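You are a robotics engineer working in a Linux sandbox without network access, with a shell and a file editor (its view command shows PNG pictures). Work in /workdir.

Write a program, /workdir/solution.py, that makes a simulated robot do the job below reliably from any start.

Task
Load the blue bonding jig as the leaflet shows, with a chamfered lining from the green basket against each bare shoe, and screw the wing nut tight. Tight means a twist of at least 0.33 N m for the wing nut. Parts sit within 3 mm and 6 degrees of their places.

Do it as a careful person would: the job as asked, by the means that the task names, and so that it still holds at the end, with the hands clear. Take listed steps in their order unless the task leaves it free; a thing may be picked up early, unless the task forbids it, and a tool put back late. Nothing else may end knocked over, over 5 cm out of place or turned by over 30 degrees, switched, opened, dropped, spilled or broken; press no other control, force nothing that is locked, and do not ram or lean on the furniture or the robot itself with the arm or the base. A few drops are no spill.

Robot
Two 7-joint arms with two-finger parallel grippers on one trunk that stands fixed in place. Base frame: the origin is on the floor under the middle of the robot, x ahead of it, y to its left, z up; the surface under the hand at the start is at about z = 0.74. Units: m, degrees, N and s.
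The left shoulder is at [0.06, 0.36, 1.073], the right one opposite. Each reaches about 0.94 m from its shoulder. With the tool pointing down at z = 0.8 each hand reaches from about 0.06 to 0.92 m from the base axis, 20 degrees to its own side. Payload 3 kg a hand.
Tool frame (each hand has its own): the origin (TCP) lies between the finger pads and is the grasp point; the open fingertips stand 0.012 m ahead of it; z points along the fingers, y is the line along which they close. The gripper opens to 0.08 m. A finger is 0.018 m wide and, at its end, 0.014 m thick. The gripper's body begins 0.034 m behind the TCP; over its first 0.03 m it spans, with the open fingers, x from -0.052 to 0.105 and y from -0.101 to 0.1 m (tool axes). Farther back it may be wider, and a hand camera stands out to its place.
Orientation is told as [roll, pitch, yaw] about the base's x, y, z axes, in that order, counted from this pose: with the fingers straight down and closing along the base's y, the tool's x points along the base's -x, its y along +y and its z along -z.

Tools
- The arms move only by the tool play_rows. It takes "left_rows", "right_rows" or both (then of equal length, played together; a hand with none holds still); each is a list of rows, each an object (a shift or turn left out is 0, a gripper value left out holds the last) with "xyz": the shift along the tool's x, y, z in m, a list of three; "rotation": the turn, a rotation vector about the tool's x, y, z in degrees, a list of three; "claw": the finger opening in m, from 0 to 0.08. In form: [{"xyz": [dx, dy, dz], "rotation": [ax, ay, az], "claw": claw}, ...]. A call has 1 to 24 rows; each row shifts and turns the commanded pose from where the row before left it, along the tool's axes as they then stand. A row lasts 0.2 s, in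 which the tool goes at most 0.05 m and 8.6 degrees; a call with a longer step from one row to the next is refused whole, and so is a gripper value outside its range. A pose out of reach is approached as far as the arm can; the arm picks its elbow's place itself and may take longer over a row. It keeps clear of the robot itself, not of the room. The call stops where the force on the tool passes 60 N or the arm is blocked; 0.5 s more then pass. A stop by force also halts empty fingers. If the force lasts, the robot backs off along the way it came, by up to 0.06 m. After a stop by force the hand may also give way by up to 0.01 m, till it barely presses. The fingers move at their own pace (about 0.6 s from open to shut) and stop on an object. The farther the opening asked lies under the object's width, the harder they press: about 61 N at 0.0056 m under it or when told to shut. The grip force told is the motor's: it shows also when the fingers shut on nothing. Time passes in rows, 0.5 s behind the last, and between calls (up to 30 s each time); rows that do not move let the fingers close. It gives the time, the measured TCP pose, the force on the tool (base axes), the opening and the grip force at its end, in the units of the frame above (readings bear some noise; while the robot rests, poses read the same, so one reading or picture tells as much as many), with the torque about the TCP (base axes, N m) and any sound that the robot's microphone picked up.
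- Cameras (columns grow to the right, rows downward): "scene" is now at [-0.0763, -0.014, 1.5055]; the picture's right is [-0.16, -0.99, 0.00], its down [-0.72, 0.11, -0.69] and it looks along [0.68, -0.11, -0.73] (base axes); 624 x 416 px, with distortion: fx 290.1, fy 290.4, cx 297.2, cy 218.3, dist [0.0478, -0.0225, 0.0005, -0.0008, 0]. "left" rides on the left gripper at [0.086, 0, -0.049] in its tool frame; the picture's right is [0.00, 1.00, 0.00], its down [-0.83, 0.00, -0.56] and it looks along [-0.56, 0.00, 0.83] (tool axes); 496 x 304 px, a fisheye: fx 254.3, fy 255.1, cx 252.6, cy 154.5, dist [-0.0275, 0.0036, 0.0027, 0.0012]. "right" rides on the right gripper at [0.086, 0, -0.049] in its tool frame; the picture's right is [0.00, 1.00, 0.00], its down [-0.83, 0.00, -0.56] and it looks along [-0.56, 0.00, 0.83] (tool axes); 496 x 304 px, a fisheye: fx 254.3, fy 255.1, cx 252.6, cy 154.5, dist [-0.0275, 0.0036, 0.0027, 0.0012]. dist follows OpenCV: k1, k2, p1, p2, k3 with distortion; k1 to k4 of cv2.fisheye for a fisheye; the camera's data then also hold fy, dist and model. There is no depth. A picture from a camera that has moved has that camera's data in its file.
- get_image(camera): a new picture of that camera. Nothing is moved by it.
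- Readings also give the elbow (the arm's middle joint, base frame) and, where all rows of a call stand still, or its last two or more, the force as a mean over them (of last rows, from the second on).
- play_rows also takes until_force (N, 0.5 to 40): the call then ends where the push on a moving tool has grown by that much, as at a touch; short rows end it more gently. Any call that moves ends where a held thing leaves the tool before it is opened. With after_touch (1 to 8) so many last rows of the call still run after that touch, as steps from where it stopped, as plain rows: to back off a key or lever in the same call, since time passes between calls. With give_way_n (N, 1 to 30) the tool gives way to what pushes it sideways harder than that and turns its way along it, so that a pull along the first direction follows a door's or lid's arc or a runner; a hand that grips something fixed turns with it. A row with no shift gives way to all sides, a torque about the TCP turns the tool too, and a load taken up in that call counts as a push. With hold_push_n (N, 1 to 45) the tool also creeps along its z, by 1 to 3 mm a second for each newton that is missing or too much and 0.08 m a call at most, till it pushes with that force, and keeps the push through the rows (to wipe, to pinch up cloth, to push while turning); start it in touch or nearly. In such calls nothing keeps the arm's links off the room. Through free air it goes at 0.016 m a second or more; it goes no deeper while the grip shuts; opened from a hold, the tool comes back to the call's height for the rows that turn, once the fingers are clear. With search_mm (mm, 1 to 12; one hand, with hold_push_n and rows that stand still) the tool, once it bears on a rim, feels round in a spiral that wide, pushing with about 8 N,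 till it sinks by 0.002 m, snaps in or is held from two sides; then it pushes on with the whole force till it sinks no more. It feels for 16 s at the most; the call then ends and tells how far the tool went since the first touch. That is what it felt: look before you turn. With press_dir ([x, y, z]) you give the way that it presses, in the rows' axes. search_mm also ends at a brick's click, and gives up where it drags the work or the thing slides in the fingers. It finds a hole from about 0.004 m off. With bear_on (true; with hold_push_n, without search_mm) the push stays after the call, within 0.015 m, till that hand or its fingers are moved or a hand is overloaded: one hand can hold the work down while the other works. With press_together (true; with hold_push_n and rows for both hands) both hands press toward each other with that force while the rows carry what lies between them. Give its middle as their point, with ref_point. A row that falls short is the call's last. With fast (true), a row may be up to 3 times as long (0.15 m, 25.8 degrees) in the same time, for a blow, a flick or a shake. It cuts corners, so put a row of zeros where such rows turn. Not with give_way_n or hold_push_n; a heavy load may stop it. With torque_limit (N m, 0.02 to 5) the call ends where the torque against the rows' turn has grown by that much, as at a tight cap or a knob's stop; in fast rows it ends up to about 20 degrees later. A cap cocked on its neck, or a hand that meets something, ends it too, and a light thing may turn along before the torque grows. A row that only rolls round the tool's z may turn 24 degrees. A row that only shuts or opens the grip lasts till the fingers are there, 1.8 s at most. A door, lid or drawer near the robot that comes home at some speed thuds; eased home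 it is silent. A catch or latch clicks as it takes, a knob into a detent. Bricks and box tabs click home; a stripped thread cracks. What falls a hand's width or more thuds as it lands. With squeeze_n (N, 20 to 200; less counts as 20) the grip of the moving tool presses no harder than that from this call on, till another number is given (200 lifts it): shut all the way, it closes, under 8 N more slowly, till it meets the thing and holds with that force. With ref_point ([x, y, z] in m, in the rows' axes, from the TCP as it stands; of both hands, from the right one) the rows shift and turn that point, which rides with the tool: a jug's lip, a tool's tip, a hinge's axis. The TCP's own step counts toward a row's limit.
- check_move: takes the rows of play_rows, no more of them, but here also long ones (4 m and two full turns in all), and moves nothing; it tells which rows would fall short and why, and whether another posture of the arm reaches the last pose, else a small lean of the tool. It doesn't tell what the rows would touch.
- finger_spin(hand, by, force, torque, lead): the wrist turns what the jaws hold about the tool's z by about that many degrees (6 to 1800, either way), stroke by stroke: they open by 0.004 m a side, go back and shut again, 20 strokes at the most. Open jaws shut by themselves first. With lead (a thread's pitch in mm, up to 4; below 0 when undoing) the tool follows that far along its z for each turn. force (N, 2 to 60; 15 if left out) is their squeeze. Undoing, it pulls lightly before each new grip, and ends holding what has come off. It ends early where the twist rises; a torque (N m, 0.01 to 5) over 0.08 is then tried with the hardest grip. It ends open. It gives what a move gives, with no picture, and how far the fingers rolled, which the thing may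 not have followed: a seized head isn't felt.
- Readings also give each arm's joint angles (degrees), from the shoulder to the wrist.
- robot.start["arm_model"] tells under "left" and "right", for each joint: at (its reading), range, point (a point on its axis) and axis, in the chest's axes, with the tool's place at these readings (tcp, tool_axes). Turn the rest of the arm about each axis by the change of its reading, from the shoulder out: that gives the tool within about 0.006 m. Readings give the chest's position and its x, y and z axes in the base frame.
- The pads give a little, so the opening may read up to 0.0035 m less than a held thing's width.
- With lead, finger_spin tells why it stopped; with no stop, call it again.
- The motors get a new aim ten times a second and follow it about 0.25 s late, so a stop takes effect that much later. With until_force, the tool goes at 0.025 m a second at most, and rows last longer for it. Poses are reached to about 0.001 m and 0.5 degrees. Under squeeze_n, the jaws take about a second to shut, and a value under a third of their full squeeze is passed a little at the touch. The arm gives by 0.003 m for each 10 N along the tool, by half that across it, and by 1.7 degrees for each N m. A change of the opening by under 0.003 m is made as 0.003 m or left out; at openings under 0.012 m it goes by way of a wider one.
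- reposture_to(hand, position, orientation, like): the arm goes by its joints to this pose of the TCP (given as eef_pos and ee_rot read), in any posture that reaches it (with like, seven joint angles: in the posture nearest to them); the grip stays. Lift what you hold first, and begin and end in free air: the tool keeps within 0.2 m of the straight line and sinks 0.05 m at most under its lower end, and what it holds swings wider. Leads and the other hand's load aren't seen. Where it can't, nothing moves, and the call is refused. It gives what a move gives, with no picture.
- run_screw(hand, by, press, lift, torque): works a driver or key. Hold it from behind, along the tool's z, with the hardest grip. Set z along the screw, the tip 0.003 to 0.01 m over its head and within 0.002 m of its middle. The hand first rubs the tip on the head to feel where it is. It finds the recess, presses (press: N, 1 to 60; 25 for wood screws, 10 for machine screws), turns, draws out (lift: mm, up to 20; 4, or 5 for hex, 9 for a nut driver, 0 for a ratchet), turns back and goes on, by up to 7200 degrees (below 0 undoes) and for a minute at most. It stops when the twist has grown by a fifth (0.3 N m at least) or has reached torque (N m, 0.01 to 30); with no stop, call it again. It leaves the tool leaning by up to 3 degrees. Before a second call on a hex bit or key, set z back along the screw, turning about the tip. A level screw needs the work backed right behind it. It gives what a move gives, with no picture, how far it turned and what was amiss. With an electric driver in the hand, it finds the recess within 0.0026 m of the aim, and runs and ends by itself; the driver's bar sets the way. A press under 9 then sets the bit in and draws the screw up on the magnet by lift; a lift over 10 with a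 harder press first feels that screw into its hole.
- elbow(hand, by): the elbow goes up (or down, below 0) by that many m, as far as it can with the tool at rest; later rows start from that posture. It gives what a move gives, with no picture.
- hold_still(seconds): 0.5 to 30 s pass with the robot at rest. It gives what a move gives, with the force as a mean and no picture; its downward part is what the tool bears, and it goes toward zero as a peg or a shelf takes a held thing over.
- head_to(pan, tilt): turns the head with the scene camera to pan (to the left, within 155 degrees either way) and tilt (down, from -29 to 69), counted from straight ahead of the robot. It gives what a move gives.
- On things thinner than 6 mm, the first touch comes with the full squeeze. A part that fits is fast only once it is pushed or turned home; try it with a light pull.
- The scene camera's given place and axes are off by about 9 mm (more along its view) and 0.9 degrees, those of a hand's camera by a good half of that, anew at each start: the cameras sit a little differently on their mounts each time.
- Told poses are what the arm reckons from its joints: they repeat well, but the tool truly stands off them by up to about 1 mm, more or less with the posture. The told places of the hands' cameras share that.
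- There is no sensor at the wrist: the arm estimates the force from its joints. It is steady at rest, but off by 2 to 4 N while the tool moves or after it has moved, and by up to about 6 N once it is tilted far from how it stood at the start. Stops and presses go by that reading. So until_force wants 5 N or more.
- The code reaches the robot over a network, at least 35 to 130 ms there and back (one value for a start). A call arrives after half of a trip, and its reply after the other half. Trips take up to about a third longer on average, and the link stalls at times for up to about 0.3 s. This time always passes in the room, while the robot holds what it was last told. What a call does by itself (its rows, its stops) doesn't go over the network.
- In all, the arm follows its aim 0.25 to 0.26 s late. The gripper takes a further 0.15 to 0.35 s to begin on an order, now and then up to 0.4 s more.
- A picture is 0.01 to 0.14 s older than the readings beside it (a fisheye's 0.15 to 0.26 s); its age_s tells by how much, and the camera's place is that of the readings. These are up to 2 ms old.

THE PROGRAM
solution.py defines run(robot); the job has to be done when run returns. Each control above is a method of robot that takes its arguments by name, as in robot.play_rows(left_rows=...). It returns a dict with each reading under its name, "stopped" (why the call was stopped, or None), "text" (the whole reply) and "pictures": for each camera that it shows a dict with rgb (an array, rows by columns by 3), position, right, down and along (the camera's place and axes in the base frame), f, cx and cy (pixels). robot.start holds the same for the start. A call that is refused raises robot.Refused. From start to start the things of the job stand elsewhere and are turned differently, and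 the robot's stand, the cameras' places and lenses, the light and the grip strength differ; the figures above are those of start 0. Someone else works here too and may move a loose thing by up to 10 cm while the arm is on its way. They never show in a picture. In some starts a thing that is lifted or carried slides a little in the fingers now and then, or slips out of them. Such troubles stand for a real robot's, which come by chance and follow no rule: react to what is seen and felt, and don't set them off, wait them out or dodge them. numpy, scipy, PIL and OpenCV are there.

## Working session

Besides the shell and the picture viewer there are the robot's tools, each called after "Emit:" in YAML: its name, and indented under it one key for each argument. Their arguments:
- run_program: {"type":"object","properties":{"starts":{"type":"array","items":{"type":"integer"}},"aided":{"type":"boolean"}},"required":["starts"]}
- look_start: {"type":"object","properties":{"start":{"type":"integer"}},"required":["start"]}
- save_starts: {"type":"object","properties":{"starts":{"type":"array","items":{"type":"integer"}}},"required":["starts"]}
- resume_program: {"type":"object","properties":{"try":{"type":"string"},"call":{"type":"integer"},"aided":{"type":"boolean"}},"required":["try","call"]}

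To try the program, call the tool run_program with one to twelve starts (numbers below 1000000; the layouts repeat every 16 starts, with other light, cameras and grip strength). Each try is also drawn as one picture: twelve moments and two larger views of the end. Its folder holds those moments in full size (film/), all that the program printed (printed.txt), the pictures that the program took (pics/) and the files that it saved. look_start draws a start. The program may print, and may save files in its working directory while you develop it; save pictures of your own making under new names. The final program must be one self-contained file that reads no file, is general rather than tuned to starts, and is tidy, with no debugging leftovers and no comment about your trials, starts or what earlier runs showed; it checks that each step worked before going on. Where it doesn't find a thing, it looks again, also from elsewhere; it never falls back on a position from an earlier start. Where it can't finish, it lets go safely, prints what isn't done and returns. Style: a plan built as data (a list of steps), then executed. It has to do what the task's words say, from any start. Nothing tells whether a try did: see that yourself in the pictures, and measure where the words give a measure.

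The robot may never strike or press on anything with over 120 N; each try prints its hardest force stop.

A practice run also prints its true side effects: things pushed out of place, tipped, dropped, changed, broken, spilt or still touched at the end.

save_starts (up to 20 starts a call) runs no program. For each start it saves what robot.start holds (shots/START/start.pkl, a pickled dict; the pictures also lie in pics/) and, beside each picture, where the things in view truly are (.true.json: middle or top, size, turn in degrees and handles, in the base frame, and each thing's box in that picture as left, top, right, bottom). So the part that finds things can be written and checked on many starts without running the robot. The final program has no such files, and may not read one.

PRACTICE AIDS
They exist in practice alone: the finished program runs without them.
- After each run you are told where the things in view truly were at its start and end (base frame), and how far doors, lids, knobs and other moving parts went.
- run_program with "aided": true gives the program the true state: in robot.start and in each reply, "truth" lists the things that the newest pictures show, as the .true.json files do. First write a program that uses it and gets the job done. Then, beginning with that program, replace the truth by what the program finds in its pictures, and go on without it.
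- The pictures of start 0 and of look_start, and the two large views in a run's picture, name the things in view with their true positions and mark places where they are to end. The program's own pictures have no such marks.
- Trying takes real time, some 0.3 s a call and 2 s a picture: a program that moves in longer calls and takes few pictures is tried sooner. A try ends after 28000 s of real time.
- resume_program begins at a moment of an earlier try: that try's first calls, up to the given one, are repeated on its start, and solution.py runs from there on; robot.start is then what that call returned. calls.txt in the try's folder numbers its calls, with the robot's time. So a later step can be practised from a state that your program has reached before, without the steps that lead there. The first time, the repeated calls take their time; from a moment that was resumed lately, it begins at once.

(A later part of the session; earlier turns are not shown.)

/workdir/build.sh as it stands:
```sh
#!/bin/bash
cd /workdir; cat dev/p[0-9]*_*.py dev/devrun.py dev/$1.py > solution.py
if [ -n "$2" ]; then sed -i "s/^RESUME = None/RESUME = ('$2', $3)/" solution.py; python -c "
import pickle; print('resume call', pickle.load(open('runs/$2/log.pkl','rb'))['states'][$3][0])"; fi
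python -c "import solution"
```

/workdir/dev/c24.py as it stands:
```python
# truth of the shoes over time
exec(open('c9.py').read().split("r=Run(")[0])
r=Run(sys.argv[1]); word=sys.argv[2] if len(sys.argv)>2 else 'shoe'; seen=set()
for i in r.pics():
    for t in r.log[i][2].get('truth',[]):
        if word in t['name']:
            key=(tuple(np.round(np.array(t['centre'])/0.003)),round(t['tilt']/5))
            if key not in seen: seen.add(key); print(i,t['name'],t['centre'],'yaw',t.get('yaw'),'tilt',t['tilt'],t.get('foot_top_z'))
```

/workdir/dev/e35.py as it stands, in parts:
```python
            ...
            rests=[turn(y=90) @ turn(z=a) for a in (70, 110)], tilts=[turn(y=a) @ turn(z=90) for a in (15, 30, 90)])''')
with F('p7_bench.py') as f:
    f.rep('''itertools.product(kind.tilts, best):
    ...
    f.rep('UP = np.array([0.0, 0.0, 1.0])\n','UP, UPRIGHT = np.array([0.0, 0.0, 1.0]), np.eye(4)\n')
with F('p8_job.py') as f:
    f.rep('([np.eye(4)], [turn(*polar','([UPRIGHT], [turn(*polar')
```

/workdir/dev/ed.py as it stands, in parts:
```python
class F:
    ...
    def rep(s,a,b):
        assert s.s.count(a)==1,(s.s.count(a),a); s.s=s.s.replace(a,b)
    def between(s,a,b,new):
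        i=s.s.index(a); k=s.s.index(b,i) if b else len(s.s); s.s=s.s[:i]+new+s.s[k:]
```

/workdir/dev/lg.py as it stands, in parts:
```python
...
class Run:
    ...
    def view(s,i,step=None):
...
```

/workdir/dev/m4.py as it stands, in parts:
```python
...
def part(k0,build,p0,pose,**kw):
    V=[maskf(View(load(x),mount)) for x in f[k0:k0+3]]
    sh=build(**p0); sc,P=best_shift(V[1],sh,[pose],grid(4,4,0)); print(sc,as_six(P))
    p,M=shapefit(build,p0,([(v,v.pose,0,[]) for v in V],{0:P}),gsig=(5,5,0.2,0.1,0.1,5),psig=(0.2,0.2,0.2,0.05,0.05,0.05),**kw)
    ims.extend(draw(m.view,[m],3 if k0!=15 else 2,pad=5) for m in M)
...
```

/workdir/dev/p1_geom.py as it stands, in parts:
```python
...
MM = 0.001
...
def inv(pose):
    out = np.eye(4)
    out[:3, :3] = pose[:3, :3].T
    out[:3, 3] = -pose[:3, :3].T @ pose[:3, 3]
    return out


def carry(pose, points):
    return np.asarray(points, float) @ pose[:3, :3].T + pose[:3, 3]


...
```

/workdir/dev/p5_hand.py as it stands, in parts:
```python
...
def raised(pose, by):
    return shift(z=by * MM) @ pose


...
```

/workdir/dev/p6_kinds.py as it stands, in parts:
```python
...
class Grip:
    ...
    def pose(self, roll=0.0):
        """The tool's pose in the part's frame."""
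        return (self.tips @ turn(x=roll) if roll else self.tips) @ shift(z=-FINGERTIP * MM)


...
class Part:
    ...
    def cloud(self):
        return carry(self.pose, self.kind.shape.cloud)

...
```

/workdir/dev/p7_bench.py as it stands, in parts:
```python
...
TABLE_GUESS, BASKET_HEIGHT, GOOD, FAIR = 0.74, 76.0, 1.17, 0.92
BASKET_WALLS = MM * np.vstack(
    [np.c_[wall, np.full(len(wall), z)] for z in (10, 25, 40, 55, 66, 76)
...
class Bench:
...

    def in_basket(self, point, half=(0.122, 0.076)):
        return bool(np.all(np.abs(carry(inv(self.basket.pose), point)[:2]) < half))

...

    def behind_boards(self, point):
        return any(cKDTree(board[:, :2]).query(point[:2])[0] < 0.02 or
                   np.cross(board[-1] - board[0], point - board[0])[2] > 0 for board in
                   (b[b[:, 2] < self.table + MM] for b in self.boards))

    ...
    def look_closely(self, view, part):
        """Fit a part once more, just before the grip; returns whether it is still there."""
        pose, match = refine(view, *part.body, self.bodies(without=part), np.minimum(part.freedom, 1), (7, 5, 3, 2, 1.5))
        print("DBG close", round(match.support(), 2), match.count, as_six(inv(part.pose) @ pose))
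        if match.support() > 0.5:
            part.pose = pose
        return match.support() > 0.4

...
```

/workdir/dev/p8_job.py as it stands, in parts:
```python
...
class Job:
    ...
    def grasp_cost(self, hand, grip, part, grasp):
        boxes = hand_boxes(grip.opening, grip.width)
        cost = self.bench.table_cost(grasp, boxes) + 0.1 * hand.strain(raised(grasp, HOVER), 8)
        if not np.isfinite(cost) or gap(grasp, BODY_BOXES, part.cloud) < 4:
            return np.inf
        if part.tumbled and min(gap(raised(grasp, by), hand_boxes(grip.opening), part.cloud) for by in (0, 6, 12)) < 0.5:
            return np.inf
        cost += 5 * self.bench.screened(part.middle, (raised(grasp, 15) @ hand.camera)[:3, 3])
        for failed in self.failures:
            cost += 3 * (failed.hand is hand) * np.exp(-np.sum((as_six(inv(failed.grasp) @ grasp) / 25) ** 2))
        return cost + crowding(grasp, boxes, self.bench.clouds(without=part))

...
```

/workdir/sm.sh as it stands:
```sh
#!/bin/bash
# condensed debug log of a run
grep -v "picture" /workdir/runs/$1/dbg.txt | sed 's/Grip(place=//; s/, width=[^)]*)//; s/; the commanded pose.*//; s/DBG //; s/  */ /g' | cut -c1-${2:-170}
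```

View /workdir/v/a.png

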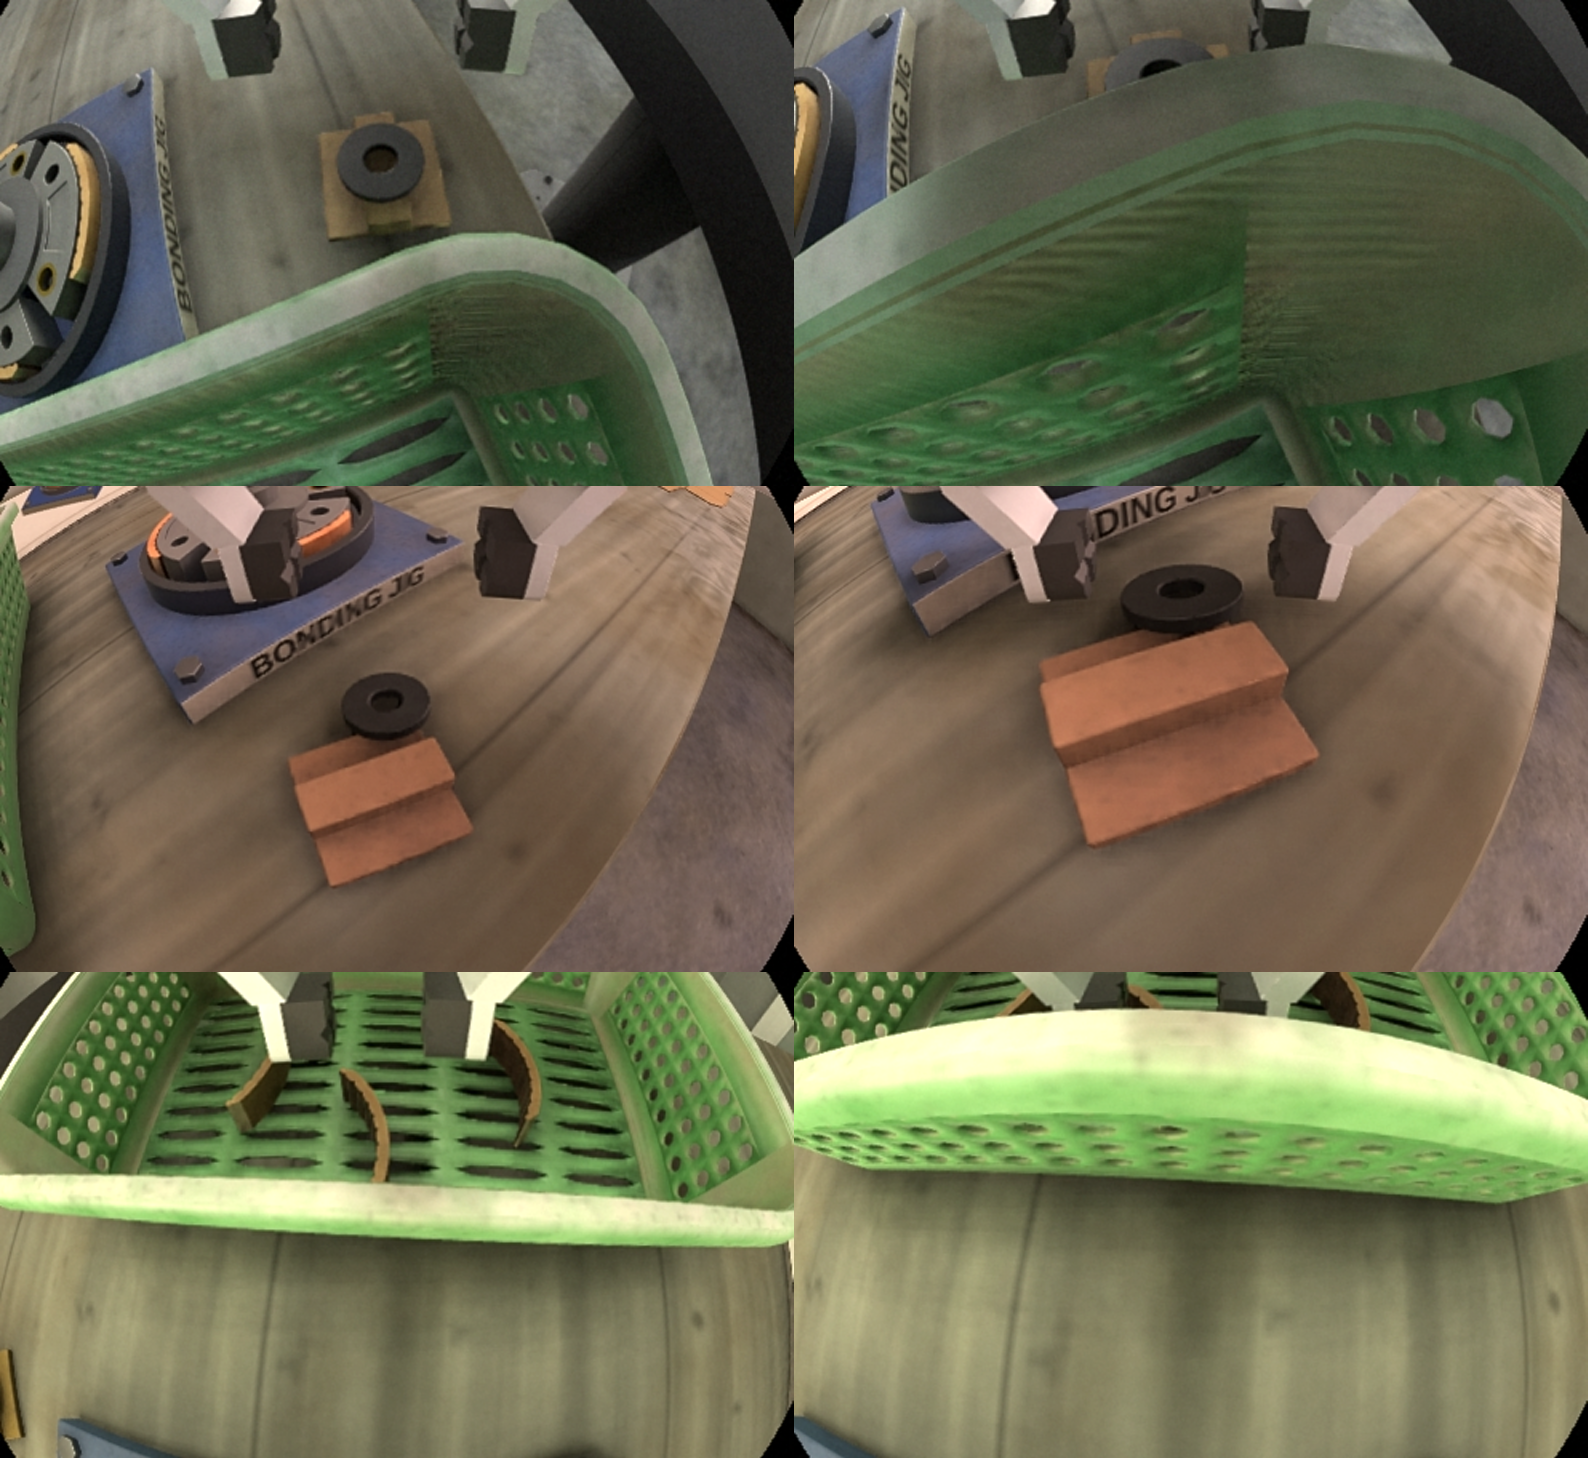

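```bash
cd /workdir/dev && cat p2_models.py; cat p4_find.py | sed -n 1,220p | grep -n "class Space" ; sed -n '/^class Space/,/^def /p' p4_find.py; ../sm.sh 029_start2 150 | awk '/DROP washer/{p=1} p' | head -14;  ../sm.sh 029_start32 150 | awk '/DROP wing/{p=1} p' | head -8; python c24.py 029_start2 washer | tail -3; python c24.py 029_start32 nut | tail -2; ls ../runs/029_start2 ../runs/029_start2/film
```

```text
# ---------------------------------------------------------------- the things of the job

PLATE, PLATE_THICK, STUD_HEIGHT, SHOE_HEIGHT = 74.0, 13.0, 51.2, 19.5
STATIONS = (60.0, 180.0, 300.0)
PIN_CIRCLE, BUSH_ANGLE, HOLE_ANGLE = 38.25, -40.0, 30.0

JIG = Shape(
    [block((-PLATE, PLATE), (-PLATE, PLATE), (-PLATE_THICK, 0)), peg(4.9, STUD_HEIGHT, 1.2, 3.9)]
    + [peg(3.77, 16.1, 3.0, 2.5, polar(PIN_CIRCLE, a + BUSH_ANGLE)) for a in STATIONS]
    + [peg(3.7, 12.3, 2.5, 2.5, polar(PIN_CIRCLE, a + HOLE_ANGLE)) for a in STATIONS]
    + [Prism(sector(49.7, 54.1, 22.8), 0, 4.8, place=turn(z=a - 60)) for a in STATIONS]
    + [Prism(sector(49.8, 53.1, 21.3), 4.8, 8.0, place=turn(z=a - 60)) for a in STATIONS]
    + [Lathe([(0, 0), (5.2, 0), (5.2, 3.2), (0, 3.2)], shift(x, y)) for x in (-65, 65) for y in (-65, 65)])
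BUSH, HOLE = polar(PIN_CIRCLE, BUSH_ANGLE), polar(PIN_CIRCLE, HOLE_ANGLE)
SHOE = Shape([Prism(sector(26.0, 48.6, 51.5), 0, SHOE_HEIGHT, [[arc(4.25, centre=BUSH)], [arc(4.42, centre=HOLE)]])],
             [at_height(arc(6.06, centre=BUSH), SHOE_HEIGHT)])
RING = Shape([Lathe([(54.7, 0), (60.4, 0), (60.4, 13.5), (55.1, 13.5)])])
LINING = Shape([Prism([arc(54.2, -29.3, 29.3), line(polar(54.2, 29.3), polar(51.8, 34.6)),
                       line(polar(51.8, 34.6), polar(50, 34.6)), arc(50, 34.6, -34.6),
                       line(polar(50, -34.6), polar(51.8, -34.6)), line(polar(51.8, -34.6), polar(54.2, -29.3))], 0, 19.2)])
CONE = Shape([Lathe([(5.4, 0), (19.8, 0), (25.0, 13.0), (28.7, 13.0), (28.7, 16.0), (14.9, 17.0), (14.9, 25.9),
                     (5.4, 25.9)])])
WASHER = Shape([Lathe([(5.4, 0), (14.9, 0), (14.9, 3.5), (5.4, 3.5)])])
WING = polygon([(9, 1.4), (17, 4.1), (24.3, 13), (24.3, 19), (21.5, 22.2), (16.6, 22.2), (9, 11)])
NUT = Shape([Lathe([(5.2, 0), (10.3, 0), (10.3, 10.3), (5.2, 10.3)])]
            + [Prism(WING, -1.9, 1.9, place=turn(z=a) @ turn(x=90)) for a in (0, 180)])
REST = Shape([block((-21.6, 21.6), (-21.8, 21.8), (0, 3.2)), block((-21.6, 21.6), (-7.2, 7.2), (3.2, 11.5))])
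BASKET = Shape([Prism(rounded(145.7, 98.9, 35), 71, 75, [rounded(140, 93.2, 29)])])

FINGER = Shape([Prism(polygon([(-0.4, 10.4), (-0.4, -4.8), (7.65, -4.8), (18.3, -21.6), (12.1, -21.6), (12.1, -36),
                               (25.9, -36), (25.9, -20.85), (13.8, -3.0), (13.8, 10.4)]), -8.45, 8.45,
                      place=turn(z=90) @ turn(x=90))],
               [along((x, 8.9, -4.8), (x, 8.9, 10.4)) for x in (-8.45, 8.45)])
123:class Space:
class Space:
    """The room over a piece of the table, with the edges that some views show there and no known body explains."""
    CELL, HALF, RISE, BORDER, WAYS = 0.002, 60, 17, 34, polar(1, np.arange(0, 360, 45))

    def __init__(self, views, centre, bodies):
        self.views, self.centre, self.edges = views, centre, []
        side = np.arange(-self.HALF - self.BORDER, self.HALF + self.BORDER + 1)
        z, y, x = np.meshgrid(np.arange(self.RISE + self.BORDER), side, side, indexing="ij")
        self.cells = centre + self.CELL * np.stack([x, y, z], -1)
        known = np.zeros(z.shape, bool)
        at = self.index(np.vstack([carry(pose, shape.points) for shape, pose in bodies]))
        known[tuple(at[np.all((at >= 0) & (at < z.shape), 1)].T)] = True
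        unknown = ~maximum_filter(known, 3)
        for view in views:
            free = view.usable.copy()
            for shape, pose in view.fingers:
                cv2.fillConvexPoly(free, cv2.convexHull(view.project(carry(pose, shape.points)).astype(np.int32)), 0)
            field = edge_field(view.rgb, 2.0) * cv2.erode(free, np.ones((9, 9)))[..., None]
            found = np.stack([view.sample(view.project(layer), field, cv2.INTER_LINEAR) for layer in self.cells])
            self.edges.append([(100 * found @ way * unknown).astype(np.int16) for way in self.WAYS])

    def index(self, points):
        return np.round((points - self.cells[0, 0, 0]) / self.CELL).astype(int)[:, ::-1]

    def best_place(self, shape, pose):
        """Where a shape, turned as at a pose that stands on the origin, fits all the views best: its score and pose."""
        pose, wide = shift(*self.centre) @ pose, 2 * self.HALF + 1
        scores, count = np.zeros((self.RISE // 2 + 1, wide, wide), np.int16), 1
        for view, edges in zip(self.views, self.edges):
            points, wanted = expected_edges(view, shape, pose, [], 100)
            count += len(points)
            for (z, y, x), way in zip(self.index(points) - [0, self.HALF, self.HALF], np.argmax(wanted @ self.WAYS.T, 1)):
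                scores += edges[way][z:z + self.RISE:2, y:y + wide, x:x + wide]
        z, y, x = np.unravel_index(scores.argmax(), scores.shape)
        return scores.max() / count, shift(*self.CELL * np.array([x - self.HALF, y - self.HALF, 2 * z])) @ pose


def colours(view, shape, pose, others):
DROP washer at [ 0. -3.31 75.6 ]
Trouble: the washer slipped from the fingers.
fallen 0.00 [364. 56. 747.] 0;
fallen 0.85 [476. 43. 778.] 18; 0.84 [476. 43. 778.] 18; 0.76 [476. 43. 774.] 18;
fallen
fallen 0.91 [492. 64. 777.] 21; 0.70 [491. 64. 778.] 20; 0.70 [491. 64. 779.] 20;
fallen 0.00 [461. -28. 759.] 0;
fallen 0.30 [461. -30. 762.] 19; 0.29 [461. -30. 762.] 19; 0.29 [460. -31. 762.] 19;
fallen 0.00 [371. 153. 740.] 1;
fallen 0.00 [371. 153. 746.] 21; 0.00 [371. 153. 746.] 20; 0.00 [371. 153. 746.] 21;
fallen 0.00 [368. 56. 743.] 1;
fallen 0.00 [369. 56. 746.] 15; 0.00 [367. 55. 744.] 24; 0.00 [369. 57. 746.] 17;
fallen 0.00 [695. -51. 740.] 0;
fallen 0.00 [684. -49. 750.] 20; 0.00 [685. -48. 750.] 20; 0.00 [686. -50. 750.] 20;
DROP wing nut at [11.08 -9.48 74.24]
Trouble: the wing nut slipped from the fingers.
fallen 0.00 [ 649. -174. 769.] 1; 0.00 [ 628. -113. 782.] 1; 0.00 [616. -83. 780.] 3;
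fallen 0.00 [843. 39. 756.] 19; 0.00 [843. 39. 756.] 19; 0.00 [844. 37. 756.] 19;
fallen 0.00 [ 525. -159. 755.] 1; 0.00 [541. 36. 753.] 2; 0.00 [ 610. -103. 781.] 90;
fallen 0.48 [ 613. -117. 784.] 71; 0.46 [ 607. -103. 783.] 72; 0.00 [ 569. -112. 766.] 19;
fallen 0.00 [ 633. -142. 776.] 2; 0.00 [ 633. -139. 778.] 3; 0.00 [ 701. -117. 782.] 91;
fallen 0.50 [ 697. -111. 781.] 107; 0.48 [ 693. -113. 786.] 108; 0.00 [ 691. -119. 778.] 108;
3 thick washer [0.363, 0.049, 0.752] yaw 83.0 tilt 0 [0.75, 0.754]
5 washer rest [0.363, 0.049, 0.744] yaw -97.0 tilt 0 [0.738, 0.75]
366 thick washer [0.56, 0.108, 0.754] yaw -141.0 tilt 180 [0.752, 0.756]
148 wing nut [0.783, -0.079, 0.751] yaw 151.0 tilt 0 [0.74, 0.763]
456 wing nut [0.678, -0.07, 0.792] yaw -177.0 tilt 51 [0.764, 0.82]
../runs/029_start2:
calls.txt
dbg.txt
film
film.png
log.pkl
pics
printed.txt
solution.py

../runs/029_start2/film:
00_0s.png
01_34s.png
02_81s.png
03_108s.png
04_156s.png
05_233s.png
06_328s.png
07_493s.png
08_701s.png
09_824s.png
10_966s.png
11_1094s.png
```

```bash
cd /workdir/dev && cat > e36.py <<'E'
from ed import F
with F('p7_bench.py') as f:
    f.between('    def in_basket(', '    def behind_boards', '''    def in_basket(self, points, half=(0.122, 0.076)):
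        return np.all(np.abs(carry(inv(self.basket.pose), points)[..., :2]) < half, -1)

    def screened(self, points, eye):
        """The share of the points that the basket's wall hides from an eye."""
        heights = points[..., 2:]
        at_rim = points + (eye - points) * np.clip((self.table + BASKET_HEIGHT * MM - heights) / (eye[2] - heights), 0, 1)
        return np.mean(np.where(self.in_basket(points), ~self.in_basket(at_rim, RIM_INSIDE), self.in_basket(at_rim, RIM_OUTSIDE)))

''')
    f.rep('''BASKET_WALLS = MM''', '''RIM_INSIDE, RIM_OUTSIDE = (0.137, 0.090), (0.149, 0.102)
BASKET_WALLS = MM''')
    f.rep('''        """Fit a part once more, just before the grip; returns whether it is still there."""
''','''        """Fit a part once more, just before the grip; returns whether it is still there, as far as can be seen."""
        if self.screened(part.cloud, view.pose[:3, 3]) > 0.25:
            return True
''')
with F('p8_job.py') as f:
    f.rep('''cost += 5 * self.bench.screened(part.middle, (raised(grasp, 15) @ hand.camera)[:3, 3])''','''cost += 8 * min(self.bench.screened(part.cloud[::20], (raised(grasp, 12) @ hand.camera)[:3, 3]), 0.6)''')
E
cat ed.py; python e36.py; grep -n "def behind_boards" -B12 -A2 p7_bench.py; cd ..; ./build.sh t3
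```

```text
class F:
    def __init__(s,n): s.n='/workdir/dev/'+n; s.s=open(s.n).read()
    def __enter__(s): return s
    def __exit__(s,t,*a):
        if t is None: open(s.n,'w').write(s.s)
    def rep(s,a,b):
        assert s.s.count(a)==1,(s.s.count(a),a); s.s=s.s.replace(a,b)
    def between(s,a,b,new):
        i=s.s.index(a); k=s.s.index(b,i) if b else len(s.s); s.s=s.s[:i]+new+s.s[k:]
58-        body = (lowest(tool, BODY_BOXES) - self.table) / MM
59-        return 0.1 * max(45 - body, 0) if body > 8 and lowest(tool, boxes) > self.table + 2 * MM else np.inf
60-
61-    def in_basket(self, points, half=(0.122, 0.076)):
62-        return np.all(np.abs(carry(inv(self.basket.pose), points)[..., :2]) < half, -1)
63-
64-    def screened(self, points, eye):
65-        """The share of the points that the basket's wall hides from an eye."""
66-        heights = points[..., 2:]
67-        at_rim = points + (eye - points) * np.clip((self.table + BASKET_HEIGHT * MM - heights) / (eye[2] - heights), 0, 1)
68-        return np.mean(np.where(self.in_basket(points), ~self.in_basket(at_rim, RIM_INSIDE), self.in_basket(at_rim, RIM_OUTSIDE)))
69-
70:    def behind_boards(self, point):
71-        return any(cKDTree(board[:, :2]).query(point[:2])[0] < 0.02 or
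72-                   np.cross(board[-1] - board[0], point - board[0])[2] > 0 for board in
```

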